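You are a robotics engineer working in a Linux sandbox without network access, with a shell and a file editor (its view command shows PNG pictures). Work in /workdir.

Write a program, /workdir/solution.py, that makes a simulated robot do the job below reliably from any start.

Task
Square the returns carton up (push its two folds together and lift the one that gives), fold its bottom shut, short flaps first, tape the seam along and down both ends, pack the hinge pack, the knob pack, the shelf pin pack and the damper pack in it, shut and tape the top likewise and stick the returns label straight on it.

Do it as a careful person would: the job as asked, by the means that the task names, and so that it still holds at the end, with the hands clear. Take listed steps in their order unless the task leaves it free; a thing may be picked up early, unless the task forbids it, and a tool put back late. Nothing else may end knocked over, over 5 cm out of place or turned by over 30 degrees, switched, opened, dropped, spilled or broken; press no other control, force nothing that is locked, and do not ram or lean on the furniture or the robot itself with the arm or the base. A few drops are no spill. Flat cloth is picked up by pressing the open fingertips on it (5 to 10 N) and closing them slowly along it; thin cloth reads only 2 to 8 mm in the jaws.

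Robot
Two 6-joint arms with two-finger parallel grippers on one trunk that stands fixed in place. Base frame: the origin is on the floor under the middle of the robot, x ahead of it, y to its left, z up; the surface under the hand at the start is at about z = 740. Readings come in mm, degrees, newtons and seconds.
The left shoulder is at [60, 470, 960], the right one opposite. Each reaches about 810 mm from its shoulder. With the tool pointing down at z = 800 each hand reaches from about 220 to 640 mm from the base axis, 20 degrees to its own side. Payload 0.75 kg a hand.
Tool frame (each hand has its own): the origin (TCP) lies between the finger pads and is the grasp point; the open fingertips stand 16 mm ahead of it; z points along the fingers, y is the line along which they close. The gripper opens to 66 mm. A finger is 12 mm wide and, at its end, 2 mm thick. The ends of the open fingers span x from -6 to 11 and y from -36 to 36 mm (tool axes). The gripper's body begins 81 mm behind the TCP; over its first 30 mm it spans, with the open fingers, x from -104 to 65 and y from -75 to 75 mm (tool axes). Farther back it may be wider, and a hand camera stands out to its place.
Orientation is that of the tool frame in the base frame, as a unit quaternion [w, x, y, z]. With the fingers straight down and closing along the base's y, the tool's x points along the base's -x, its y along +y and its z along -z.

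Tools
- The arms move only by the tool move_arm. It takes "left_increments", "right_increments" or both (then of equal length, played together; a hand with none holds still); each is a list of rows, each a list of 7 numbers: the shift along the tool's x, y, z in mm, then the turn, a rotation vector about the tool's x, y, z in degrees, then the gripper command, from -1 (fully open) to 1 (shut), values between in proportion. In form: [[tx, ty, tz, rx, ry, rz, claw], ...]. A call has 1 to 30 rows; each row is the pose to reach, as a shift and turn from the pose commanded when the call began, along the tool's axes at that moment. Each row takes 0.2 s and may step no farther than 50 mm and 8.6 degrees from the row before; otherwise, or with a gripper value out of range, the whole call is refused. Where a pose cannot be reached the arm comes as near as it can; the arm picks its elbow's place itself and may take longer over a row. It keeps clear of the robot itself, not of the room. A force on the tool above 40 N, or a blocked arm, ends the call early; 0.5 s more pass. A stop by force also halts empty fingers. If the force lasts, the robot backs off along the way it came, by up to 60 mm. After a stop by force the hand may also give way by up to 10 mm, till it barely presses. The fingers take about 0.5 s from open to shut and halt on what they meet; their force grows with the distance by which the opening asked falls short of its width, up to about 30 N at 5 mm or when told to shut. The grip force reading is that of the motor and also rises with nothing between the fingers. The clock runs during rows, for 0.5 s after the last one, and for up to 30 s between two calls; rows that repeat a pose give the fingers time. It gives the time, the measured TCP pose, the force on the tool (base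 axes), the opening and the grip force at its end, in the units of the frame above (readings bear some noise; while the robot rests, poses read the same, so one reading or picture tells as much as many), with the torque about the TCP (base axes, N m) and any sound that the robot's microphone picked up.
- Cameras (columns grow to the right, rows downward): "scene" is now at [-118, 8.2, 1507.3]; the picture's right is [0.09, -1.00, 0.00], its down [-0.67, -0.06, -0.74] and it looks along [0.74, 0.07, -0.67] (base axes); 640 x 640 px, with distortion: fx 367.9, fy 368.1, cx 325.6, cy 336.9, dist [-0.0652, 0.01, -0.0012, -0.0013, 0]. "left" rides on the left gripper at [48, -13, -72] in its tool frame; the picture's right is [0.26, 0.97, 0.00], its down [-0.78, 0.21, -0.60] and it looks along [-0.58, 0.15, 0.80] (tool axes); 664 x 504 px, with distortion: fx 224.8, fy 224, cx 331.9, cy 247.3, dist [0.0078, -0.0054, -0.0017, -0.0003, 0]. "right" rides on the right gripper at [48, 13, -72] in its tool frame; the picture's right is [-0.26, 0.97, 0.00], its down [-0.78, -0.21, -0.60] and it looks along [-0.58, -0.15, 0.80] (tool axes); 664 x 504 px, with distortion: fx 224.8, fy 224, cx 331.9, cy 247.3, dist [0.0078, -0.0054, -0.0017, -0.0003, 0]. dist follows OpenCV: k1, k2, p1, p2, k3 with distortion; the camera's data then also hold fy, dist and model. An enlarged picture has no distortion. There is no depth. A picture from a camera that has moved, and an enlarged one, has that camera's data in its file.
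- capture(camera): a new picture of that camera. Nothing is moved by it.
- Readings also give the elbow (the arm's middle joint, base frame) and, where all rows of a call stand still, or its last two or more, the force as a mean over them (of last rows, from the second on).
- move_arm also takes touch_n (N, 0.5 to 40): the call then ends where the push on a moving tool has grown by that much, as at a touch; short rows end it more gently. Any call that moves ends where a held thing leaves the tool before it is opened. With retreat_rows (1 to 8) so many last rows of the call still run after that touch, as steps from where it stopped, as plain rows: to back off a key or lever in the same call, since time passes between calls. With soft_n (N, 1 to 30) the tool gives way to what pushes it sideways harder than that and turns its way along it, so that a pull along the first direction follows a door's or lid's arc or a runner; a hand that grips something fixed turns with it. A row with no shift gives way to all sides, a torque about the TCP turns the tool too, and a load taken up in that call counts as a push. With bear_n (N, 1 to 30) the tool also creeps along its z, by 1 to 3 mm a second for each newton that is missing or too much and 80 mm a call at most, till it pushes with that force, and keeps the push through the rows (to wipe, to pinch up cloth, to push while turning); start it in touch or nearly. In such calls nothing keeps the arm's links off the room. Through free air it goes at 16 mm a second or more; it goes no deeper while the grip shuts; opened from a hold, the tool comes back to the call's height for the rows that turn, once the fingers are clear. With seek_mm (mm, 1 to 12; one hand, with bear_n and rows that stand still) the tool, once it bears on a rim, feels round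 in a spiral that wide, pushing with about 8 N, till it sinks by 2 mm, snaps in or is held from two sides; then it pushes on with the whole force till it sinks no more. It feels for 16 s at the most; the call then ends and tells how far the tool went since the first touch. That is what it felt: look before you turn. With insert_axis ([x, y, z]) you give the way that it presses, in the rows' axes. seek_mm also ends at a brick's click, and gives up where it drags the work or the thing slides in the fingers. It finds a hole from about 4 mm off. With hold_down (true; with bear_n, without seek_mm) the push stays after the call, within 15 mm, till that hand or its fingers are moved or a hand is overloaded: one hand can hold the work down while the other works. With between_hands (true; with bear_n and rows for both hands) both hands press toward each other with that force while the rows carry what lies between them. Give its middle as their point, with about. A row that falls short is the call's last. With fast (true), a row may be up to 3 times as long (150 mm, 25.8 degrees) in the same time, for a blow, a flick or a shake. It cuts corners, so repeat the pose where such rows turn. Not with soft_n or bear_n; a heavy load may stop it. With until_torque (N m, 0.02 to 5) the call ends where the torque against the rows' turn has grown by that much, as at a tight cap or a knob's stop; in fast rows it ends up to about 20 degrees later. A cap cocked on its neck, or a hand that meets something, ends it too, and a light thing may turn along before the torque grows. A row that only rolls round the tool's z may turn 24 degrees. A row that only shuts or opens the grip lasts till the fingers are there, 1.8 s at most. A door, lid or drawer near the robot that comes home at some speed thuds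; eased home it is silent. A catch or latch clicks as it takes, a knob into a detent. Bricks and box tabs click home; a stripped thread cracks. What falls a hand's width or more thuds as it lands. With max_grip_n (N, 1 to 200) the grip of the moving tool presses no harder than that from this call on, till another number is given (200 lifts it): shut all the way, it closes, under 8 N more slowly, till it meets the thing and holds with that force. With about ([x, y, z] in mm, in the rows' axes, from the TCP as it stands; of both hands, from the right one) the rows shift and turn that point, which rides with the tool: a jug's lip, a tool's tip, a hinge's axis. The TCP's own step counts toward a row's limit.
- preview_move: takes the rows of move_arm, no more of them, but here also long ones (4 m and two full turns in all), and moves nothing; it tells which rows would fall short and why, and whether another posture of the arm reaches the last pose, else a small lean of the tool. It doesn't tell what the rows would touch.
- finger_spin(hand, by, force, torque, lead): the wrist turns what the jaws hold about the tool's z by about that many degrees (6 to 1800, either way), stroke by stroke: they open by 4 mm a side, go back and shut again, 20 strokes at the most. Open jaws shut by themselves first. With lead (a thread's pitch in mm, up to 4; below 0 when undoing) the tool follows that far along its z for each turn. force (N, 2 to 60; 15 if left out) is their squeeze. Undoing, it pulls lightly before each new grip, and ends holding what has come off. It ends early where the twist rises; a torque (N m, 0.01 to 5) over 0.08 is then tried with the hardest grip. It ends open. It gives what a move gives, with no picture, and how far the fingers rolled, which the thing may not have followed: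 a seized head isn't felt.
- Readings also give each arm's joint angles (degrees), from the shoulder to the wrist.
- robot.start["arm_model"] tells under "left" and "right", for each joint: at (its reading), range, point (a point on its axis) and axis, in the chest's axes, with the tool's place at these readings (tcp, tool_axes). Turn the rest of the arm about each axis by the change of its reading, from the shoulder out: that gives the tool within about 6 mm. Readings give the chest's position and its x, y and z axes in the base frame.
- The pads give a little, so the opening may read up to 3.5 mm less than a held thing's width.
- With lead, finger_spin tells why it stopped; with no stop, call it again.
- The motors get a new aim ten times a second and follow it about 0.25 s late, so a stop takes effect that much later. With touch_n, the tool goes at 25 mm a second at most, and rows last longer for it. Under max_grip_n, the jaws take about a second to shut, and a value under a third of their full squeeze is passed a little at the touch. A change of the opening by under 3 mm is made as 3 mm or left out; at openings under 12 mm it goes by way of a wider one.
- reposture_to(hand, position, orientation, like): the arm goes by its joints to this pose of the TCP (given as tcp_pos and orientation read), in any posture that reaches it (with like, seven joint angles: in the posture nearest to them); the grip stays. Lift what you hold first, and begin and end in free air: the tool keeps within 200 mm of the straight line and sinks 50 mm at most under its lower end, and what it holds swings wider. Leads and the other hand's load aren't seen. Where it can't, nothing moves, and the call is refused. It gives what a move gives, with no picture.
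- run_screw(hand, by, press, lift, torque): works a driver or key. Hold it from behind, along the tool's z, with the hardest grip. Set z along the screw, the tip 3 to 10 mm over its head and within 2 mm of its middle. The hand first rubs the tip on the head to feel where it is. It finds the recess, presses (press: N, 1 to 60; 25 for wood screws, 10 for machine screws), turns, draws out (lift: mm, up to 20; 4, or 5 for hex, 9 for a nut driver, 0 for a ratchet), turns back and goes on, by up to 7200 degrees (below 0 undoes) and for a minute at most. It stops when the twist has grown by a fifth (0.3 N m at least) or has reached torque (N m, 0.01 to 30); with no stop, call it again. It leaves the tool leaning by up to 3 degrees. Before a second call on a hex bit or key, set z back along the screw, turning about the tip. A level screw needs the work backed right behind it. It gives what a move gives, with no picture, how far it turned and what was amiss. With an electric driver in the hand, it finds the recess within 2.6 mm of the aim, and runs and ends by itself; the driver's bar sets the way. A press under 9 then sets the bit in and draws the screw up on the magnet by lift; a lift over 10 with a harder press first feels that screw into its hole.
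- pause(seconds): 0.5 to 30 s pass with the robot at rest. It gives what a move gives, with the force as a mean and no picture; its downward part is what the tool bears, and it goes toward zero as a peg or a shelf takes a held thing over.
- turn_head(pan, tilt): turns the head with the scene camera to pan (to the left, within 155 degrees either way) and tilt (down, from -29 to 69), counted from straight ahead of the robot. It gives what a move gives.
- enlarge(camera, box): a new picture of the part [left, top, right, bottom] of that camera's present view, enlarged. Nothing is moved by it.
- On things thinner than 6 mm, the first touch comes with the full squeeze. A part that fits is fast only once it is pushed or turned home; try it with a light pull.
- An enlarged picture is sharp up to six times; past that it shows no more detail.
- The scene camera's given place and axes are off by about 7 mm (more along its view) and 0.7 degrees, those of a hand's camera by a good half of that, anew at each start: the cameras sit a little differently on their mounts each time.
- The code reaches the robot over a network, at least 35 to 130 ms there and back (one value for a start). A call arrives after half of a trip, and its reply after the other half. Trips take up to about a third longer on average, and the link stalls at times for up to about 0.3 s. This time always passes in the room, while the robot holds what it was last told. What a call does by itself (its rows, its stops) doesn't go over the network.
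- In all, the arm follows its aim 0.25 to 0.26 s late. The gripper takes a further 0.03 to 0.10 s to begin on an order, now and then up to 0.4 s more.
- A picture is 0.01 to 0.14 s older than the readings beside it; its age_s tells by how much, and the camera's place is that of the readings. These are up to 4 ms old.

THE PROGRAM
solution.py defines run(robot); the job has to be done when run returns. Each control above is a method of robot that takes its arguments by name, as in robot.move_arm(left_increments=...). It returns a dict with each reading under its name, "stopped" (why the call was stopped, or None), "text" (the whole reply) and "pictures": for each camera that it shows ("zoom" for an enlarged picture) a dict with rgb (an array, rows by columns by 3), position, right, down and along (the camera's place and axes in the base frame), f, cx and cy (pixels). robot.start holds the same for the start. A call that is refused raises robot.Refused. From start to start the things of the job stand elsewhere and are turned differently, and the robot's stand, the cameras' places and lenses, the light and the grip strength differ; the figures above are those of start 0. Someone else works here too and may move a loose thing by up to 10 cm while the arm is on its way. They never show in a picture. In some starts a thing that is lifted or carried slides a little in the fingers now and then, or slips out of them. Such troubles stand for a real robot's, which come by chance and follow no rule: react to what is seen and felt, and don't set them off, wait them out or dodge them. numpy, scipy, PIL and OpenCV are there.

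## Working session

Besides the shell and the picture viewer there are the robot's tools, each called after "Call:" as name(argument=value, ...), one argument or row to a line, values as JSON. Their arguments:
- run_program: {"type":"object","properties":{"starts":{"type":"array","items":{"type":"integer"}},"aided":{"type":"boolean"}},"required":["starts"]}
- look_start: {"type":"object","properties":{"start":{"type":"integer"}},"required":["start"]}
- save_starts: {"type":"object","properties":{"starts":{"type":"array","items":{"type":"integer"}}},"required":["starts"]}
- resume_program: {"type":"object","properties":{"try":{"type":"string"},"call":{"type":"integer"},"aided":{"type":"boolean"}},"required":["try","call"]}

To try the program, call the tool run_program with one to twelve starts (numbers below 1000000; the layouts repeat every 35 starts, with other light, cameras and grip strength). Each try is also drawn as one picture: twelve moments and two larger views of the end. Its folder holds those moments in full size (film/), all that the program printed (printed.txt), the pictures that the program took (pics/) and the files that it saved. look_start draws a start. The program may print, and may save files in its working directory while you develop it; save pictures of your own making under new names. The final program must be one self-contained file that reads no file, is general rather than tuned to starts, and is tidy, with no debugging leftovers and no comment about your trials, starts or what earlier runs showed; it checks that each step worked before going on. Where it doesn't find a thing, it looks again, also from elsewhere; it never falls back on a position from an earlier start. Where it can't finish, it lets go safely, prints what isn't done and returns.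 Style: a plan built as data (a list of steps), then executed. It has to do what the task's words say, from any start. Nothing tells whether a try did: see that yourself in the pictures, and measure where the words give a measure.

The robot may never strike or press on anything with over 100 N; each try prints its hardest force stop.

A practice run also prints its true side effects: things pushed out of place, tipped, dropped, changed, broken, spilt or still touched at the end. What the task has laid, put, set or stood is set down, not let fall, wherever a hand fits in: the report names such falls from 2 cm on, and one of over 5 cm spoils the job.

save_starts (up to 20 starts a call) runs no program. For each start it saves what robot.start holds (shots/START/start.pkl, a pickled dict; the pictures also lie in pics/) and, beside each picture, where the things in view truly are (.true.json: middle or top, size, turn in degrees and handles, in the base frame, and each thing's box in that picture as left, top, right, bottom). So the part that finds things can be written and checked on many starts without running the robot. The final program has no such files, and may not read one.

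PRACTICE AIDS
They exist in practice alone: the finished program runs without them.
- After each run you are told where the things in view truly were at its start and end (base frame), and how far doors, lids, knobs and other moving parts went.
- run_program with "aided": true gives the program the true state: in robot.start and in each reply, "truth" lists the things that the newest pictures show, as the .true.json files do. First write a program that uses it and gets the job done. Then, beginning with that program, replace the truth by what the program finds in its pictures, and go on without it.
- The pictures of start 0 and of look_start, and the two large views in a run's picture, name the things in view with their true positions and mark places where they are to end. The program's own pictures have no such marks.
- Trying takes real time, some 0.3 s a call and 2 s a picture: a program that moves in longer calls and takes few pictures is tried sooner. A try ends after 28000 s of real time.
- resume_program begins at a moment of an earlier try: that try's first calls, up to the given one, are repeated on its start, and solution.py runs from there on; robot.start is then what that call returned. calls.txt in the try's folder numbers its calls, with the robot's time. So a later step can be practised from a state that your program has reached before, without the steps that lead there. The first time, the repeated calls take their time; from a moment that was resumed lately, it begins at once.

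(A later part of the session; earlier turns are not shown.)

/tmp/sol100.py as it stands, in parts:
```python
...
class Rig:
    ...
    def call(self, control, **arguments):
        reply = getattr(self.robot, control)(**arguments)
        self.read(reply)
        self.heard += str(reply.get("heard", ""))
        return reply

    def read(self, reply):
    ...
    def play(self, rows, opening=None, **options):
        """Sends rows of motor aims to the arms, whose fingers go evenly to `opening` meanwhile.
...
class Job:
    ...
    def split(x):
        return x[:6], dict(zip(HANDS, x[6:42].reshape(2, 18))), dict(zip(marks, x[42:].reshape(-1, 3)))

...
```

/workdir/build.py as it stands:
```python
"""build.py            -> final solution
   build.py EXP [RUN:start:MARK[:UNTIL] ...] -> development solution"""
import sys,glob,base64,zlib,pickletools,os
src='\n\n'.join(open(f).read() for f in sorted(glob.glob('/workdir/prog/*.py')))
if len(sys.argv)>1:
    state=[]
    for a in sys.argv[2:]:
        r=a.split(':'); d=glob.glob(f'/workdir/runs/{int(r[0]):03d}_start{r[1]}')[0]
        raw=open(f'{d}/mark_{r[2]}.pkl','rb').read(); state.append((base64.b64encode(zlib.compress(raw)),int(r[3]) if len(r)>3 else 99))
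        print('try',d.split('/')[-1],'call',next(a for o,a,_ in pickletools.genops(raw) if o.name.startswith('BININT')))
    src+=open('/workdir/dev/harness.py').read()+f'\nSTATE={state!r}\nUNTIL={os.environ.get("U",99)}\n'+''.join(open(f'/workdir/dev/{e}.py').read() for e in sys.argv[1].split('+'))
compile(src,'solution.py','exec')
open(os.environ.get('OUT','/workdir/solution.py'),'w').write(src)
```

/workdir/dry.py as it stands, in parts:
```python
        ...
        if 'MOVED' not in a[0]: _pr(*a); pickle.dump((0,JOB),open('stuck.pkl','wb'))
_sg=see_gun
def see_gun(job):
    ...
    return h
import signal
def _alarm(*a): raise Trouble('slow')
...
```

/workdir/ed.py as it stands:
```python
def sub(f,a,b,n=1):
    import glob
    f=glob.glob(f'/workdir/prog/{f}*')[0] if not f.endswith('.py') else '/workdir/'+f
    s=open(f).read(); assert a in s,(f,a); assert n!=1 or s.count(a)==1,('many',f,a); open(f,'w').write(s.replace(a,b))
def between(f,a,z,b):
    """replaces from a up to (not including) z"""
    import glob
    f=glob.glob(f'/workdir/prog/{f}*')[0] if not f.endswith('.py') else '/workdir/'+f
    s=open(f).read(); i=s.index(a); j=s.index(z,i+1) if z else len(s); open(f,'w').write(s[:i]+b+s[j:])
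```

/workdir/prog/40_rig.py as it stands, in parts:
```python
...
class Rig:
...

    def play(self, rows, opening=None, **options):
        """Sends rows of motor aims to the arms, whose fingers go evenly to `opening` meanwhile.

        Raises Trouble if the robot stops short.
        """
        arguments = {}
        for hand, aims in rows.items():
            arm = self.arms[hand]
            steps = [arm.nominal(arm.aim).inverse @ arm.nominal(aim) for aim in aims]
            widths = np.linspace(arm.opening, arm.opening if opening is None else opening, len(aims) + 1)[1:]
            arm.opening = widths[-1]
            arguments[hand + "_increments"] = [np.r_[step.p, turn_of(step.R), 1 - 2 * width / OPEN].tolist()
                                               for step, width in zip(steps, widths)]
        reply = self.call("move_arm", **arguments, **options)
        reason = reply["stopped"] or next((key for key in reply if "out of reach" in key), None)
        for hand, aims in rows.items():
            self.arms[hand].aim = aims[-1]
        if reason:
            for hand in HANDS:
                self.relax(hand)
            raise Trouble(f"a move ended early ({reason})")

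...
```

```bash
cd /workdir && cat $(ls -d runs/*_start334 | tail -1)/log.txt | cut -c1-170
```

```text
  #415 carton (367,-139,-35) c92 [51,90,51,90] err(-2.7,1.1,-0.1) c92 [52,89,52,89]
-23 tape the top #415 t948
#416 REFUSED move_arm: -1.003030303030303 is not a number from -1 to 1
PRINT tape the top: -1.003030303030303 is not a number from -1 to 1
                      ~~~~~~~~^^^^^
  File "solution.py", line 1721, in free_gun
    rig.travel("right", REST)
    ~~~~~~~~~~^^^^^^^^^^^^^^^
  File "solution.py", line 874, in travel
    self.move(speed=200, opening=opening, **{hand: self.route(hand, end)})
    ~~~~~~~~~^^^^^^^^^^^^^^^^^^^^^^^^^^^^^^^^^^^^^^^^^^^^^^^^^^^^^^^^^^^^^
  File "solution.py", line 2296, in mv
    h0 = len(s.heard); _mv(s, *a, **k); g = SPY.truth.get('red tape gun')
                       ~~~^^^^^^^^^^^^
  File "solution.py", line 2196, in _checked_move
    out = _move(s, *a, **k); (c, r), (d, e) = *[a.balls(a.goal, None, NOTHING if a.load and not a.load[0] else None) for a in (s.left, s.right)],
  File "solution.py", line 761, in move
    self.play({hand: aims + aims[-1:] * dwell * (k == calls - 1) for hand, aims in rows.items()}, opening)
    ~~~~~~~~~^^^^^^^^^^^^^^^^^^^^^^^^^^^^^^^^^^^^^^^^^^^^^^^^^^^^^^^^^^^^^^^^^^^^^^^^^^^^^^^^^^^^^^^^^^^^^
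  File "solution.py", line 731, in play
    reply = self.call("move_arm", **arguments, **options)
  File "solution.py", line 685, in call
    reply = getattr(self.robot, control)(**arguments)
  File "solution.py", line 2144, in call
    try: r = getattr(s.robot, name)(**k)
             ~~~~~~~~~~~~~~~~~~~~~~^^^^^
           ~~~~~~~~~~~~^^
Refused: -1.003030303030303 is not a number from -1 to 1

#419 REFUSED move_arm: -1.003030303030303 is not a number from -1 to 1
PRINT letting go: -1.003030303030303 is not a number from -1 to 1
 clear_hands(job)
    ~~~~~~~~~~~^^^^^
  File "solution.py", line 2047, in clear_hands
    rig.travel(hand, REST)
    ~~~~~~~~~~^^^^^^^^^^^^
  File "solution.py", line 874, in travel
    self.move(speed=200, opening=opening, **{hand: self.route(hand, end)})
    ~~~~~~~~~^^^^^^^^^^^^^^^^^^^^^^^^^^^^^^^^^^^^^^^^^^^^^^^^^^^^^^^^^^^^^
  File "solution.py", line 2296, in mv
    h0 = len(s.heard); _mv(s, *a, **k); g = SPY.truth.get('red tape gun')
                       ~~~^^^^^^^^^^^^
  File "solution.py", line 2196, in _checked_move
    out = _move(s, *a, **k); (c, r), (d, e) = *[a.balls(a.goal, None, NOTHING if a.load and not a.load[0] else None) for a in (s.left, s.right)],
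  File "solution.py", line 761, in move
    self.play({hand: aims + aims[-1:] * dwell * (k == calls - 1) for hand, aims in rows.items()}, opening)
    ~~~~~~~~~^^^^^^^^^^^^^^^^^^^^^^^^^^^^^^^^^^^^^^^^^^^^^^^^^^^^^^^^^^^^^^^^^^^^^^^^^^^^^^^^^^^^^^^^^^^^^
  File "solution.py", line 731, in play
    reply = self.call("move_arm", **arguments, **options)
  File "solution.py", line 685, in call
    reply = getattr(self.robot, control)(**arguments)
  File "solution.py", line 2144, in call
    try: r = getattr(s.robot, name)(**k)
             ~~~~~~~~~~~~~~~~~~~~~~^^^^^
           ~~~~~~~~~~~~^^
Refused: -1.003030303030303 is not a number from -1 to 1

  #420 carton (367,-139,-35) c92 [50,90,51,90] err(-2.6,1.1,-0.1) c92 [52,89,52,89]
#421 REFUSED move_arm: row 1 steps farther than a row can; nothing moved
PRINT tape the top: row 1 steps farther than a row can; nothing moved
30, 60), axes((-.2, .3, -1), x=X)), opening=44)
    ~~~~~~~~~~^^^^^^^^^^^^^^^^^^^^^^^^^^^^^^^^^^^^^^^^^^^^^^^^^^^^^^^^^^^^^^^^^^^^^^^^^^^^
  File "solution.py", line 874, in travel
    self.move(speed=200, opening=opening, **{hand: self.route(hand, end)})
    ~~~~~~~~~^^^^^^^^^^^^^^^^^^^^^^^^^^^^^^^^^^^^^^^^^^^^^^^^^^^^^^^^^^^^^
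  File "solution.py", line 2296, in mv
    h0 = len(s.heard); _mv(s, *a, **k); g = SPY.truth.get('red tape gun')
                       ~~~^^^^^^^^^^^^
  File "solution.py", line 2196, in _checked_move
    out = _move(s, *a, **k); (c, r), (d, e) = *[a.balls(a.goal, None, NOTHING if a.load and not a.load[0] else None) for a in (s.left, s.right)],
  File "solution.py", line 761, in move
    self.play({hand: aims + aims[-1:] * dwell * (k == calls - 1) for hand, aims in rows.items()}, opening)
    ~~~~~~~~~^^^^^^^^^^^^^^^^^^^^^^^^^^^^^^^^^^^^^^^^^^^^^^^^^^^^^^^^^^^^^^^^^^^^^^^^^^^^^^^^^^^^^^^^^^^^^
  File "solution.py", line 731, in play
    reply = self.call("move_arm", **arguments, **options)
  File "solution.py", line 685, in call
    reply = getattr(self.robot, control)(**arguments)
  File "solution.py", line 2144, in call
    try: r = getattr(s.robot, name)(**k)
             ~~~~~~~~~~~~~~~~~~~~~~^^^^^
           ~~~~~~~~~~~~^^
Refused: row 1 steps farther than a row can; nothing moved

#424 REFUSED move_arm: row 1 steps farther than a row can; nothing moved
PRINT letting go: row 1 steps farther than a row can; nothing moved
lear_hands(job)
    ~~~~~~~~~~~^^^^^
  File "solution.py", line 2047, in clear_hands
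    rig.travel(hand, REST)
    ~~~~~~~~~~^^^^^^^^^^^^
  File "solution.py", line 874, in travel
    self.move(speed=200, opening=opening, **{hand: self.route(hand, end)})
    ~~~~~~~~~^^^^^^^^^^^^^^^^^^^^^^^^^^^^^^^^^^^^^^^^^^^^^^^^^^^^^^^^^^^^^
  File "solution.py", line 2296, in mv
    h0 = len(s.heard); _mv(s, *a, **k); g = SPY.truth.get('red tape gun')
                       ~~~^^^^^^^^^^^^
  File "solution.py", line 2196, in _checked_move
    out = _move(s, *a, **k); (c, r), (d, e) = *[a.balls(a.goal, None, NOTHING if a.load and not a.load[0] else None) for a in (s.left, s.right)],
  File "solution.py", line 761, in move
    self.play({hand: aims + aims[-1:] * dwell * (k == calls - 1) for hand, aims in rows.items()}, opening)
    ~~~~~~~~~^^^^^^^^^^^^^^^^^^^^^^^^^^^^^^^^^^^^^^^^^^^^^^^^^^^^^^^^^^^^^^^^^^^^^^^^^^^^^^^^^^^^^^^^^^^^^
  File "solution.py", line 731, in play
    reply = self.call("move_arm", **arguments, **options)
  File "solution.py", line 685, in call
    reply = getattr(self.robot, control)(**arguments)
  File "solution.py", line 2144, in call
    try: r = getattr(s.robot, name)(**k)
             ~~~~~~~~~~~~~~~~~~~~~~^^^^^
           ~~~~~~~~~~~~^^
Refused: row 1 steps farther than a row can; nothing moved

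  #425 carton (367,-139,-35) c92 [50,90,51,90] err(-2.6,1.1,-0.1) c92 [52,89,52,89]
#426 REFUSED move_arm: row 1 steps farther than a row can; nothing moved
PRINT tape the top: row 1 steps farther than a row can; nothing moved
30, 60), axes((-.2, .3, -1), x=X)), opening=44)
    ~~~~~~~~~~^^^^^^^^^^^^^^^^^^^^^^^^^^^^^^^^^^^^^^^^^^^^^^^^^^^^^^^^^^^^^^^^^^^^^^^^^^^^
  File "solution.py", line 874, in travel
    self.move(speed=200, opening=opening, **{hand: self.route(hand, end)})
    ~~~~~~~~~^^^^^^^^^^^^^^^^^^^^^^^^^^^^^^^^^^^^^^^^^^^^^^^^^^^^^^^^^^^^^
  File "solution.py", line 2296, in mv
    h0 = len(s.heard); _mv(s, *a, **k); g = SPY.truth.get('red tape gun')
                       ~~~^^^^^^^^^^^^
  File "solution.py", line 2196, in _checked_move
    out = _move(s, *a, **k); (c, r), (d, e) = *[a.balls(a.goal, None, NOTHING if a.load and not a.load[0] else None) for a in (s.left, s.right)],
  File "solution.py", line 761, in move
    self.play({hand: aims + aims[-1:] * dwell * (k == calls - 1) for hand, aims in rows.items()}, opening)
    ~~~~~~~~~^^^^^^^^^^^^^^^^^^^^^^^^^^^^^^^^^^^^^^^^^^^^^^^^^^^^^^^^^^^^^^^^^^^^^^^^^^^^^^^^^^^^^^^^^^^^^
  File "solution.py", line 731, in play
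    reply = self.call("move_arm", **arguments, **options)
  File "solution.py", line 685, in call
    reply = getattr(self.robot, control)(**arguments)
  File "solution.py", line 2144, in call
    try: r = getattr(s.robot, name)(**k)
             ~~~~~~~~~~~~~~~~~~~~~~^^^^^
           ~~~~~~~~~~~~^^
Refused: row 1 steps farther than a row can; nothing moved

#429 REFUSED move_arm: row 1 steps farther than a row can; nothing moved
PRINT letting go: row 1 steps farther than a row can; nothing moved
lear_hands(job)
    ~~~~~~~~~~~^^^^^
  File "solution.py", line 2047, in clear_hands
    rig.travel(hand, REST)
    ~~~~~~~~~~^^^^^^^^^^^^
  File "solution.py", line 874, in travel
    self.move(speed=200, opening=opening, **{hand: self.route(hand, end)})
    ~~~~~~~~~^^^^^^^^^^^^^^^^^^^^^^^^^^^^^^^^^^^^^^^^^^^^^^^^^^^^^^^^^^^^^
  File "solution.py", line 2296, in mv
    h0 = len(s.heard); _mv(s, *a, **k); g = SPY.truth.get('red tape gun')
                       ~~~^^^^^^^^^^^^
  File "solution.py", line 2196, in _checked_move
    out = _move(s, *a, **k); (c, r), (d, e) = *[a.balls(a.goal, None, NOTHING if a.load and not a.load[0] else None) for a in (s.left, s.right)],
  File "solution.py", line 761, in move
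    self.play({hand: aims + aims[-1:] * dwell * (k == calls - 1) for hand, aims in rows.items()}, opening)
    ~~~~~~~~~^^^^^^^^^^^^^^^^^^^^^^^^^^^^^^^^^^^^^^^^^^^^^^^^^^^^^^^^^^^^^^^^^^^^^^^^^^^^^^^^^^^^^^^^^^^^^
  File "solution.py", line 731, in play
    reply = self.call("move_arm", **arguments, **options)
  File "solution.py", line 685, in call
    reply = getattr(self.robot, control)(**arguments)
  File "solution.py", line 2144, in call
    try: r = getattr(s.robot, name)(**k)
             ~~~~~~~~~~~~~~~~~~~~~~^^^^^
           ~~~~~~~~~~~~^^
Refused: row 1 steps farther than a row can; nothing moved

  #430 carton (367,-139,-35) c92 [51,90,51,90] err(-2.6,1.2,-0.1) c92 [52,89,52,89]
#431 REFUSED move_arm: row 1 steps farther than a row can; nothing moved
PRINT tape the top: row 1 steps farther than a row can; nothing moved
30, 60), axes((-.2, .3, -1), x=X)), opening=44)
    ~~~~~~~~~~^^^^^^^^^^^^^^^^^^^^^^^^^^^^^^^^^^^^^^^^^^^^^^^^^^^^^^^^^^^^^^^^^^^^^^^^^^^^
  File "solution.py", line 874, in travel
    self.move(speed=200, opening=opening, **{hand: self.route(hand, end)})
    ~~~~~~~~~^^^^^^^^^^^^^^^^^^^^^^^^^^^^^^^^^^^^^^^^^^^^^^^^^^^^^^^^^^^^^
  File "solution.py", line 2296, in mv
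    h0 = len(s.heard); _mv(s, *a, **k); g = SPY.truth.get('red tape gun')
                       ~~~^^^^^^^^^^^^
  File "solution.py", line 2196, in _checked_move
    out = _move(s, *a, **k); (c, r), (d, e) = *[a.balls(a.goal, None, NOTHING if a.load and not a.load[0] else None) for a in (s.left, s.right)],
  File "solution.py", line 761, in move
    self.play({hand: aims + aims[-1:] * dwell * (k == calls - 1) for hand, aims in rows.items()}, opening)
    ~~~~~~~~~^^^^^^^^^^^^^^^^^^^^^^^^^^^^^^^^^^^^^^^^^^^^^^^^^^^^^^^^^^^^^^^^^^^^^^^^^^^^^^^^^^^^^^^^^^^^^
  File "solution.py", line 731, in play
    reply = self.call("move_arm", **arguments, **options)
  File "solution.py", line 685, in call
    reply = getattr(self.robot, control)(**arguments)
  File "solution.py", line 2144, in call
    try: r = getattr(s.robot, name)(**k)
             ~~~~~~~~~~~~~~~~~~~~~~^^^^^
           ~~~~~~~~~~~~^^
Refused: row 1 steps farther than a row can; nothing moved

#434 REFUSED move_arm: row 1 steps farther than a row can; nothing moved
PRINT letting go: row 1 steps farther than a row can; nothing moved
lear_hands(job)
    ~~~~~~~~~~~^^^^^
  File "solution.py", line 2047, in clear_hands
    rig.travel(hand, REST)
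    ~~~~~~~~~~^^^^^^^^^^^^
  File "solution.py", line 874, in travel
    self.move(speed=200, opening=opening, **{hand: self.route(hand, end)})
    ~~~~~~~~~^^^^^^^^^^^^^^^^^^^^^^^^^^^^^^^^^^^^^^^^^^^^^^^^^^^^^^^^^^^^^
  File "solution.py", line 2296, in mv
    h0 = len(s.heard); _mv(s, *a, **k); g = SPY.truth.get('red tape gun')
                       ~~~^^^^^^^^^^^^
  File "solution.py", line 2196, in _checked_move
    out = _move(s, *a, **k); (c, r), (d, e) = *[a.balls(a.goal, None, NOTHING if a.load and not a.load[0] else None) for a in (s.left, s.right)],
  File "solution.py", line 761, in move
    self.play({hand: aims + aims[-1:] * dwell * (k == calls - 1) for hand, aims in rows.items()}, opening)
    ~~~~~~~~~^^^^^^^^^^^^^^^^^^^^^^^^^^^^^^^^^^^^^^^^^^^^^^^^^^^^^^^^^^^^^^^^^^^^^^^^^^^^^^^^^^^^^^^^^^^^^
  File "solution.py", line 731, in play
    reply = self.call("move_arm", **arguments, **options)
  File "solution.py", line 685, in call
    reply = getattr(self.robot, control)(**arguments)
  File "solution.py", line 2144, in call
    try: r = getattr(s.robot, name)(**k)
             ~~~~~~~~~~~~~~~~~~~~~~^^^^^
           ~~~~~~~~~~~~^^
Refused: row 1 steps farther than a row can; nothing moved

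  #435 carton (367,-139,-35) c92 [51,90,51,90] err(-2.5,1.2,-0.1) c92 [52,89,52,89]
#436 REFUSED move_arm: row 1 steps farther than a row can; nothing moved
PRINT tape the top: row 1 steps farther than a row can; nothing moved
30, 60), axes((-.2, .3, -1), x=X)), opening=44)
    ~~~~~~~~~~^^^^^^^^^^^^^^^^^^^^^^^^^^^^^^^^^^^^^^^^^^^^^^^^^^^^^^^^^^^^^^^^^^^^^^^^^^^^
  File "solution.py", line 874, in travel
    self.move(speed=200, opening=opening, **{hand: self.route(hand, end)})
    ~~~~~~~~~^^^^^^^^^^^^^^^^^^^^^^^^^^^^^^^^^^^^^^^^^^^^^^^^^^^^^^^^^^^^^
  File "solution.py", line 2296, in mv
    h0 = len(s.heard); _mv(s, *a, **k); g = SPY.truth.get('red tape gun')
                       ~~~^^^^^^^^^^^^
  File "solution.py", line 2196, in _checked_move
    out = _move(s, *a, **k); (c, r), (d, e) = *[a.balls(a.goal, None, NOTHING if a.load and not a.load[0] else None) for a in (s.left, s.right)],
  File "solution.py", line 761, in move
    self.play({hand: aims + aims[-1:] * dwell * (k == calls - 1) for hand, aims in rows.items()}, opening)
    ~~~~~~~~~^^^^^^^^^^^^^^^^^^^^^^^^^^^^^^^^^^^^^^^^^^^^^^^^^^^^^^^^^^^^^^^^^^^^^^^^^^^^^^^^^^^^^^^^^^^^^
  File "solution.py", line 731, in play
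    reply = self.call("move_arm", **arguments, **options)
  File "solution.py", line 685, in call
    reply = getattr(self.robot, control)(**arguments)
  File "solution.py", line 2144, in call
    try: r = getattr(s.robot, name)(**k)
             ~~~~~~~~~~~~~~~~~~~~~~^^^^^
           ~~~~~~~~~~~~^^
Refused: row 1 steps farther than a row can; nothing moved

#439 REFUSED move_arm: row 1 steps farther than a row can; nothing moved
PRINT letting go: row 1 steps farther than a row can; nothing moved
lear_hands(job)
    ~~~~~~~~~~~^^^^^
  File "solution.py", line 2047, in clear_hands
    rig.travel(hand, REST)
    ~~~~~~~~~~^^^^^^^^^^^^
  File "solution.py", line 874, in travel
    self.move(speed=200, opening=opening, **{hand: self.route(hand, end)})
    ~~~~~~~~~^^^^^^^^^^^^^^^^^^^^^^^^^^^^^^^^^^^^^^^^^^^^^^^^^^^^^^^^^^^^^
  File "solution.py", line 2296, in mv
    h0 = len(s.heard); _mv(s, *a, **k); g = SPY.truth.get('red tape gun')
                       ~~~^^^^^^^^^^^^
  File "solution.py", line 2196, in _checked_move
    out = _move(s, *a, **k); (c, r), (d, e) = *[a.balls(a.goal, None, NOTHING if a.load and not a.load[0] else None) for a in (s.left, s.right)],
  File "solution.py", line 761, in move
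    self.play({hand: aims + aims[-1:] * dwell * (k == calls - 1) for hand, aims in rows.items()}, opening)
    ~~~~~~~~~^^^^^^^^^^^^^^^^^^^^^^^^^^^^^^^^^^^^^^^^^^^^^^^^^^^^^^^^^^^^^^^^^^^^^^^^^^^^^^^^^^^^^^^^^^^^^
  File "solution.py", line 731, in play
    reply = self.call("move_arm", **arguments, **options)
  File "solution.py", line 685, in call
    reply = getattr(self.robot, control)(**arguments)
  File "solution.py", line 2144, in call
    try: r = getattr(s.robot, name)(**k)
             ~~~~~~~~~~~~~~~~~~~~~~^^^^^
           ~~~~~~~~~~~~^^
Refused: row 1 steps farther than a row can; nothing moved

  #440 carton (367,-139,-35) c92 [50,90,51,90] err(-2.6,1.1,-0.1) c92 [52,89,52,89]
#441 REFUSED move_arm: row 1 steps farther than a row can; nothing moved
PRINT tape the top: row 1 steps farther than a row can; nothing moved
30, 60), axes((-.2, .3, -1), x=X)), opening=44)
    ~~~~~~~~~~^^^^^^^^^^^^^^^^^^^^^^^^^^^^^^^^^^^^^^^^^^^^^^^^^^^^^^^^^^^^^^^^^^^^^^^^^^^^
  File "solution.py", line 874, in travel
    self.move(speed=200, opening=opening, **{hand: self.route(hand, end)})
    ~~~~~~~~~^^^^^^^^^^^^^^^^^^^^^^^^^^^^^^^^^^^^^^^^^^^^^^^^^^^^^^^^^^^^^
  File "solution.py", line 2296, in mv
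    h0 = len(s.heard); _mv(s, *a, **k); g = SPY.truth.get('red tape gun')
                       ~~~^^^^^^^^^^^^
  File "solution.py", line 2196, in _checked_move
    out = _move(s, *a, **k); (c, r), (d, e) = *[a.balls(a.goal, None, NOTHING if a.load and not a.load[0] else None) for a in (s.left, s.right)],
  File "solution.py", line 761, in move
    self.play({hand: aims + aims[-1:] * dwell * (k == calls - 1) for hand, aims in rows.items()}, opening)
    ~~~~~~~~~^^^^^^^^^^^^^^^^^^^^^^^^^^^^^^^^^^^^^^^^^^^^^^^^^^^^^^^^^^^^^^^^^^^^^^^^^^^^^^^^^^^^^^^^^^^^^
  File "solution.py", line 731, in play
    reply = self.call("move_arm", **arguments, **options)
  File "solution.py", line 685, in call
    reply = getattr(self.robot, control)(**arguments)
  File "solution.py", line 2144, in call
    try: r = getattr(s.robot, name)(**k)
             ~~~~~~~~~~~~~~~~~~~~~~^^^^^
           ~~~~~~~~~~~~^^
Refused: row 1 steps farther than a row can; nothing moved

#444 REFUSED move_arm: row 1 steps farther than a row can; nothing moved
PRINT letting go: row 1 steps farther than a row can; nothing moved
lear_hands(job)
    ~~~~~~~~~~~^^^^^
  File "solution.py", line 2047, in clear_hands
    rig.travel(hand, REST)
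    ~~~~~~~~~~^^^^^^^^^^^^
  File "solution.py", line 874, in travel
    self.move(speed=200, opening=opening, **{hand: self.route(hand, end)})
    ~~~~~~~~~^^^^^^^^^^^^^^^^^^^^^^^^^^^^^^^^^^^^^^^^^^^^^^^^^^^^^^^^^^^^^
  File "solution.py", line 2296, in mv
    h0 = len(s.heard); _mv(s, *a, **k); g = SPY.truth.get('red tape gun')
                       ~~~^^^^^^^^^^^^
  File "solution.py", line 2196, in _checked_move
    out = _move(s, *a, **k); (c, r), (d, e) = *[a.balls(a.goal, None, NOTHING if a.load and not a.load[0] else None) for a in (s.left, s.right)],
  File "solution.py", line 761, in move
    self.play({hand: aims + aims[-1:] * dwell * (k == calls - 1) for hand, aims in rows.items()}, opening)
    ~~~~~~~~~^^^^^^^^^^^^^^^^^^^^^^^^^^^^^^^^^^^^^^^^^^^^^^^^^^^^^^^^^^^^^^^^^^^^^^^^^^^^^^^^^^^^^^^^^^^^^
  File "solution.py", line 731, in play
    reply = self.call("move_arm", **arguments, **options)
  File "solution.py", line 685, in call
    reply = getattr(self.robot, control)(**arguments)
  File "solution.py", line 2144, in call
    try: r = getattr(s.robot, name)(**k)
             ~~~~~~~~~~~~~~~~~~~~~~^^^^^
           ~~~~~~~~~~~~^^
Refused: row 1 steps farther than a row can; nothing moved

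  #445 carton (367,-139,-35) c92 [51,90,51,90] err(-2.6,1.2,-0.1) c92 [52,89,52,89]
#446 REFUSED move_arm: row 1 steps farther than a row can; nothing moved
PRINT tape the top: row 1 steps farther than a row can; nothing moved
30, 60), axes((-.2, .3, -1), x=X)), opening=44)
    ~~~~~~~~~~^^^^^^^^^^^^^^^^^^^^^^^^^^^^^^^^^^^^^^^^^^^^^^^^^^^^^^^^^^^^^^^^^^^^^^^^^^^^
  File "solution.py", line 874, in travel
    self.move(speed=200, opening=opening, **{hand: self.route(hand, end)})
    ~~~~~~~~~^^^^^^^^^^^^^^^^^^^^^^^^^^^^^^^^^^^^^^^^^^^^^^^^^^^^^^^^^^^^^
  File "solution.py", line 2296, in mv
    h0 = len(s.heard); _mv(s, *a, **k); g = SPY.truth.get('red tape gun')
                       ~~~^^^^^^^^^^^^
  File "solution.py", line 2196, in _checked_move
    out = _move(s, *a, **k); (c, r), (d, e) = *[a.balls(a.goal, None, NOTHING if a.load and not a.load[0] else None) for a in (s.left, s.right)],
  File "solution.py", line 761, in move
    self.play({hand: aims + aims[-1:] * dwell * (k == calls - 1) for hand, aims in rows.items()}, opening)
    ~~~~~~~~~^^^^^^^^^^^^^^^^^^^^^^^^^^^^^^^^^^^^^^^^^^^^^^^^^^^^^^^^^^^^^^^^^^^^^^^^^^^^^^^^^^^^^^^^^^^^^
  File "solution.py", line 731, in play
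    reply = self.call("move_arm", **arguments, **options)
  File "solution.py", line 685, in call
    reply = getattr(self.robot, control)(**arguments)
  File "solution.py", line 2144, in call
    try: r = getattr(s.robot, name)(**k)
             ~~~~~~~~~~~~~~~~~~~~~~^^^^^
           ~~~~~~~~~~~~^^
Refused: row 1 steps farther than a row can; nothing moved

#449 REFUSED move_arm: row 1 steps farther than a row can; nothing moved
PRINT letting go: row 1 steps farther than a row can; nothing moved
lear_hands(job)
    ~~~~~~~~~~~^^^^^
  File "solution.py", line 2047, in clear_hands
    rig.travel(hand, REST)
    ~~~~~~~~~~^^^^^^^^^^^^
  File "solution.py", line 874, in travel
    self.move(speed=200, opening=opening, **{hand: self.route(hand, end)})
    ~~~~~~~~~^^^^^^^^^^^^^^^^^^^^^^^^^^^^^^^^^^^^^^^^^^^^^^^^^^^^^^^^^^^^^
  File "solution.py", line 2296, in mv
    h0 = len(s.heard); _mv(s, *a, **k); g = SPY.truth.get('red tape gun')
                       ~~~^^^^^^^^^^^^
  File "solution.py", line 2196, in _checked_move
    out = _move(s, *a, **k); (c, r), (d, e) = *[a.balls(a.goal, None, NOTHING if a.load and not a.load[0] else None) for a in (s.left, s.right)],
  File "solution.py", line 761, in move
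    self.play({hand: aims + aims[-1:] * dwell * (k == calls - 1) for hand, aims in rows.items()}, opening)
    ~~~~~~~~~^^^^^^^^^^^^^^^^^^^^^^^^^^^^^^^^^^^^^^^^^^^^^^^^^^^^^^^^^^^^^^^^^^^^^^^^^^^^^^^^^^^^^^^^^^^^^
  File "solution.py", line 731, in play
    reply = self.call("move_arm", **arguments, **options)
  File "solution.py", line 685, in call
    reply = getattr(self.robot, control)(**arguments)
  File "solution.py", line 2144, in call
    try: r = getattr(s.robot, name)(**k)
             ~~~~~~~~~~~~~~~~~~~~~~^^^^^
           ~~~~~~~~~~~~^^
Refused: row 1 steps farther than a row can; nothing moved

  #450 carton (367,-139,-35) c92 [51,90,51,90] err(-2.5,1.2,-0.1) c92 [52,89,52,89]
#451 REFUSED move_arm: row 1 steps farther than a row can; nothing moved
PRINT tape the top: row 1 steps farther than a row can; nothing moved
30, 60), axes((-.2, .3, -1), x=X)), opening=44)
    ~~~~~~~~~~^^^^^^^^^^^^^^^^^^^^^^^^^^^^^^^^^^^^^^^^^^^^^^^^^^^^^^^^^^^^^^^^^^^^^^^^^^^^
  File "solution.py", line 874, in travel
    self.move(speed=200, opening=opening, **{hand: self.route(hand, end)})
    ~~~~~~~~~^^^^^^^^^^^^^^^^^^^^^^^^^^^^^^^^^^^^^^^^^^^^^^^^^^^^^^^^^^^^^
  File "solution.py", line 2296, in mv
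    h0 = len(s.heard); _mv(s, *a, **k); g = SPY.truth.get('red tape gun')
                       ~~~^^^^^^^^^^^^
  File "solution.py", line 2196, in _checked_move
    out = _move(s, *a, **k); (c, r), (d, e) = *[a.balls(a.goal, None, NOTHING if a.load and not a.load[0] else None) for a in (s.left, s.right)],
  File "solution.py", line 761, in move
    self.play({hand: aims + aims[-1:] * dwell * (k == calls - 1) for hand, aims in rows.items()}, opening)
    ~~~~~~~~~^^^^^^^^^^^^^^^^^^^^^^^^^^^^^^^^^^^^^^^^^^^^^^^^^^^^^^^^^^^^^^^^^^^^^^^^^^^^^^^^^^^^^^^^^^^^^
  File "solution.py", line 731, in play
    reply = self.call("move_arm", **arguments, **options)
  File "solution.py", line 685, in call
    reply = getattr(self.robot, control)(**arguments)
  File "solution.py", line 2144, in call
    try: r = getattr(s.robot, name)(**k)
             ~~~~~~~~~~~~~~~~~~~~~~^^^^^
           ~~~~~~~~~~~~^^
Refused: row 1 steps farther than a row can; nothing moved

#454 REFUSED move_arm: row 1 steps farther than a row can; nothing moved
PRINT letting go: row 1 steps farther than a row can; nothing moved
lear_hands(job)
    ~~~~~~~~~~~^^^^^
  File "solution.py", line 2047, in clear_hands
    rig.travel(hand, REST)
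    ~~~~~~~~~~^^^^^^^^^^^^
  File "solution.py", line 874, in travel
    self.move(speed=200, opening=opening, **{hand: self.route(hand, end)})
    ~~~~~~~~~^^^^^^^^^^^^^^^^^^^^^^^^^^^^^^^^^^^^^^^^^^^^^^^^^^^^^^^^^^^^^
  File "solution.py", line 2296, in mv
    h0 = len(s.heard); _mv(s, *a, **k); g = SPY.truth.get('red tape gun')
                       ~~~^^^^^^^^^^^^
  File "solution.py", line 2196, in _checked_move
    out = _move(s, *a, **k); (c, r), (d, e) = *[a.balls(a.goal, None, NOTHING if a.load and not a.load[0] else None) for a in (s.left, s.right)],
  File "solution.py", line 761, in move
    self.play({hand: aims + aims[-1:] * dwell * (k == calls - 1) for hand, aims in rows.items()}, opening)
    ~~~~~~~~~^^^^^^^^^^^^^^^^^^^^^^^^^^^^^^^^^^^^^^^^^^^^^^^^^^^^^^^^^^^^^^^^^^^^^^^^^^^^^^^^^^^^^^^^^^^^^
  File "solution.py", line 731, in play
    reply = self.call("move_arm", **arguments, **options)
  File "solution.py", line 685, in call
    reply = getattr(self.robot, control)(**arguments)
  File "solution.py", line 2144, in call
    try: r = getattr(s.robot, name)(**k)
             ~~~~~~~~~~~~~~~~~~~~~~^^^^^
           ~~~~~~~~~~~~^^
Refused: row 1 steps farther than a row can; nothing moved

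GAVE UP
```

```bash
cd /workdir && python3 - <<'E'
from ed import *
import glob
f=[f for f in glob.glob('/workdir/prog/*.py') if 'def play(' in open(f).read()][0].split('/')[-1][:2]
sub(f,'''        reply = self.call("move_arm", **arguments, **options)
        reason = reply["stopped"] or next((key for key in reply if "out of reach" in key), None)
''','''        try:
            reply = self.call("move_arm", **arguments, **options)
            reason = reply["stopped"] or next((key for key in reply if "out of reach" in key), None)
        except self.robot.Refused as refusal:
            reason = f"refused: {refusal}"
''')
between('dry.py','_sg=see_gun','import signal','')
E
python3 build.py p+r334b 105:334:1
```

```text
try 105_start334 call 40
```

Call:
resume_program(
  try="100_start334",
  call=412,
  aided=true,
)

```text
start 334: the program ran to its end; ended at 1130 s after 92 calls; force stops 0; side effects: none; picture: runs/108_start334/film.png
truly, at the start (base frame, mm): returns carton middle [382.0, -173.0, 742.0], turned -90.0 degrees; hinge pack middle [307.0, 34.0, 759.0], turned -55.0 degrees; returns carton inside top [337.0, -173.0, 828.0], turned -90.0 degrees; knob pack middle [241.0, 256.0, 758.0], turned 154.0 degrees; shelf pin pack middle [231.0, 162.0, 755.0], turned 65.0 degrees; damper pack middle [399.0, 33.0, 756.0], turned -100.0 degrees; returns label middle [495.0, 80.0, 815.0], turned -90.0 degrees; returns carton left wall middle [382.0, -138.0, 749.0], turned to 2.0 degrees (shut 90.0, open 0.0); returns carton left bottom flap middle [292.0, -138.0, 749.0], turned to 0.0 degrees (shut 90.0, open 0.0); returns carton front bottom flap middle [288.0, -173.0, 742.0], turned to 0.0 degrees (shut 90.0, open 0.0);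 returns carton back wall middle [383.0, -343.0, 752.0], turned to 178.0 degrees (shut 90.0, open 0.0); returns carton left top flap middle [471.0, -137.0, 749.0], turned to 0.0 degrees (shut 90.0, open 0.0); returns carton front top flap middle [476.0, -172.0, 742.0], turned to 0.0 degrees (shut 90.0, open 0.0); returns carton back bottom flap middle [289.0, -343.0, 752.0], turned to 0.0 degrees (shut 90.0, open 0.0); returns carton back top flap middle [477.0, -342.0, 752.0], turned to 0.0 degrees (shut 90.0, open 0.0); label feeder middle [521.0, 80.0, 777.0], turned -90.0 degrees
truly, at the end (base frame, mm): returns carton middle [417.0, -69.0, 792.0], turned -35.0 degrees; returns label middle [495.0, 80.0, 815.0], turned -90.0 degrees; red tape gun middle [371.0, -628.0, 769.0], turned 10.0 degrees; returns carton front top flap middle [392.0, -104.0, 843.0], turned to 90.3 degrees (shut 90.0, open 0.0); returns carton left top flap middle [306.0, -96.0, 839.0], turned to 90.0 degrees (shut 90.0, open 0.0); returns carton back top flap middle [348.0, -180.0, 843.0], turned to 90.2 degrees (shut 90.0, open 0.0); returns carton left wall middle [270.0, -73.0, 792.0], turned to 87.7 degrees (shut 90.0, open 0.0); returns carton right top flap middle [434.0, -188.0, 839.0], turned to 90.0 degrees (shut 90.0, open 0.0); returns carton left bottom flap middle [306.0, -96.0, 745.0], turned to 89.7 degrees (shut 90.0, open 0.0); label feeder middle [521.0, 80.0, 777.0], turned -90.0 degrees; returns carton right wall middle [470.0, -211.0, 792.0], turned to 87.7 degrees (shut 90.0, open 0.0); returns carton back wall middle [324.0, -215.0, 792.0], turned to 92.3 degrees (shut 90.0, open 0.0); carton leaflet middle [779.0, -250.0, 873.0], turned -90.0 degrees
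truly, parts that move: returns carton left wall turns from 90 (shut) to 0 (open) degrees: 2 at the start, 2 to 87.8 on the way, 87.7 at the end; returns carton left bottom flap turns from 90 (shut) to 0 (open) degrees: 0 at the start, 0 to 89.7 on the way, 89.7 at the end; returns carton front bottom flap turns from 90 (shut) to 0 (open) degrees: 0 at the start, 0 to 90 on the way, 90 at the end; returns carton back wall turns from 90 (shut) to 0 (open) degrees: 178 at the start, 92.2 to 178 on the way, 92.3 at the end; returns carton left top flap turns from 90 (shut) to 0 (open) degrees: 0 at the start, 0 to 90 on the way, 90 at the end; returns carton front top flap turns from 90 (shut) to 0 (open) degrees: 0 at the start, 0 to 90.3 on the way, 90.3 at the end; returns carton back bottom flap turns from 90 (shut) to 0 (open) degrees: 0 at the start, 0 to 90 on the way, 90 at the end; returns carton back top flap turns from 90 (shut) to 0 (open) degrees: 0 at the start, 0 to 90.3 on the way, 90.2 at the end
tape the top: a move ended early (refused: -1.003030303030303 is not a number from -1 to 1)
letting go: a move ended early (refused: -1.003030303030303 is not a number from -1 to 1)
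```

```bash
cd /workdir && cat $(ls -d runs/*_start334 | tail -1)/log.txt | grep -v "File \|~~\|\^\^" | cut -c1-150 | head -90
```

```text
  #415 carton (367,-139,-35) c92 [51,90,51,90] err(-2.7,1.1,-0.1) c92 [52,89,52,89]
-23 tape the top #415 t948
#416 REFUSED move_arm: -1.003030303030303 is not a number from -1 to 1
PRINT tape the top: a move ended early (refused: -1.003030303030303 is not a number from -1 to 1)
#421 REFUSED move_arm: -1.003030303030303 is not a number from -1 to 1
PRINT letting go: a move ended early (refused: -1.003030303030303 is not a number from -1 to 1)
  #424 carton (367,-139,-35) c92 [50,90,51,90] err(-2.6,1.1,-0.1) c92 [52,89,52,89]
  #429 tape gun (517,-650,10) err(-3.4,1.2,-0.4)
  #432 tape gun (515,-648,10) err(-5.1,3.6,-0.2)
  #440 hold [-4.7  0.  -0.2] [ 0.6  1.5 -0.2] w 21.7 err [-3.8  2.6  1.3] [-4.6  2.8  2. ]
  #441 carton (367,-139,-35) c92 [51,90,51,90] None
  #450 hold [-4.8  0.4 -2.2] [ 0.2  1.2 -0.1] w 21.7 err [-0.9 -0.4 -0.4] [-2.1  0.1 -0.3]
#451 move_arm: heard: rip
    ~452 read 131,-4,5 true 137,-2,4 t90 Fz-5 F1 6.5 w22.0 
#453 move_arm: heard: rip
    ~453 read 125,-2,40 true 137,0,41 t90 Fz-8 F1 5.0 w22.8 rip
  #457 hold [-6.1  0.3 -2.4] [-0.5  1.7  0.3] w 21.7 err [-0.9 -1.1  0.9] [-1.9 -1.4  0.5]
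#459 move_arm: heard: rip
    ~459 read 113,5,64 true 106,4,61 t90 Fz11 F1 -0.2 w21.7 rip
#460 move_arm: heard: rip
    ~460 read 76,-2,64 true 70,-3,63 t89 Fz6 F1 1.2 w21.7 rip
#461 move_arm: heard: rip
    ~461 read 38,-1,64 true 30,-3,62 t89 Fz5 F1 1.1 w21.7 rip
#465 move_arm: heard: rip
    ~465 read -11,-2,64 true -18,-2,61 t89 Fz5 F1 0.8 w21.7 rip
#466 move_arm: heard: rip
    ~466 read -57,3,65 true -63,1,63 t89 Fz5 F1 2.7 w21.7 rip
#467 move_arm: heard: rip, rip
    ~467 read -106,4,65 true -112,2,63 t89 Fz4 F1 3.0 w21.7 rip, rip
  #471 hold [-5.6 -0.7 -2.5] [ 1.4 -0.4  1. ] w 21.7 err [-1.2  1.2  2. ] [-0.   3.5  2.8]
#473 move_arm: heard: rip
    ~473 read -133,2,34 true -136,6,28 t93 Fz-5 F1 -8.8 w22.0 rip
#474 move_arm: heard: rip
    ~474 read -132,1,15 true -136,5,10 t92 Fz-2 F1 -10.4 w22.0 rip
    ~475 read -131,0,11 true -138,4,3 t92 Fz-5 F1 -10.1 w22.0 
    ~476 read -128,1,11 true -136,4,2 t92 Fz-4 F1 -9.7 w22.0 
#477 move_arm: heard: snap
    ~477 read -129,1,11 true -138,6,1 t92 Fz-4 F1 -8.1 w22.0 snap
grip [-187.6   32.3  -10.6]
   #482 z873 lag -1.1 F-1 [375.0, -627.0, 868.0] 14
   #483 z790 lag 0.1 F1 [374.0, -627.0, 790.0] 9
   #484 z787 lag -1.4 F0 [372.0, -626.0, 787.0] 7
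   #485 z784 lag -2.9 F1 [371.0, -626.0, 783.0] 6
   #486 z781 lag -2.3 F2 [371.0, -626.0, 781.0] 5
   #487 z778 lag -2.2 F1 [371.0, -626.0, 779.0] 4
   #488 z775 lag -1.7 F2 [371.0, -626.0, 777.0] 3
   #489 z772 lag -1.5 F2 [371.0, -627.0, 775.0] 2
   #490 z769 lag -1.9 F2 [371.0, -627.0, 772.0] 1
   #491 z766 lag -1.0 F2 [371.0, -627.0, 770.0] 1
   #492 z763 lag -0.1 F4 [371.0, -627.0, 769.0] 0
   #493 z762 lag 0.1 F1 [371.0, -628.0, 769.0] 0
   #495 z853 lag -0.2 F-3 [371.0, -628.0, 769.0] 0
  #496 carton (368,-141,-35) c92 [90,90,90,90] err(-2.5,1.2,-0.1) c92 [90,90,90,90]
  #501 tape gun (516,-652,10) err(-2.7,1.1,-0.3)
  #504 tape gun (515,-649,10) err(-3.9,3.3,-0.2)
END #504 t1130
```

```bash
cd /workdir && (timeout 560 python3 dry.py all 2>&1 | grep -v "!!" | cut -c1-140 | tail -40); python3 build.py && cp -r prog old/prog_109 && cp solution.py old/solution_109.py && awk 'length>120' solution.py | wc -l; grep -c "harness\|SPY" solution.py
```

```text
0 c6d1 END #467 t1294
1 c6d1 END #462 t1270
2 c7d2 END #489 t1388
3 c8d1 END #485 t1327
4 c6d1 END #466 t1274
5 c8d4 END #513 t1426
6 c6d0 END #455 t1248
7 c7d3 END #489 t1353
8 c6d2 END #471 t1310
9 c6d1 END #470 t1300
10 c9d2 END #497 t1369
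11 c7d3 END #488 t1352
12 c7d1 END #471 t1291
13 c6d1 END #468 t1297
14 c5d0 END #459 t1299
15 c8d2 END #490 t1350
16 c5d0 END #447 t1235
17 c7d1 13:swing label20.0; END #470 t1294
18 c8d1 END #484 t1324
19 c7d1 4:swing stand11.0; END #481 t1352
20 c7d2 END #482 t1327
21 c8d3 END #491 t1342
22 c8d0 4:swing stand11.0; END #477 t1321
23 c7d2 4:swing stand12.0; END #489 t1372
24 c5d1 4:swing stand22.0; END #453 t1248
25 c6d2 END #470 t1287
26 c6d2 END #474 t1317
27 c7d1 END #481 t1356
28 c6d1 END #468 t1300
29 c6d0 END #462 t1287
30 c6d1 END #462 t1268
31 c7d2 END #481 t1340
32 c6d1 4:swing stand20.0; END #463 t1270
33 c8d1 END #487 t1341
34 c7d1 END #475 t1314
0
0
```

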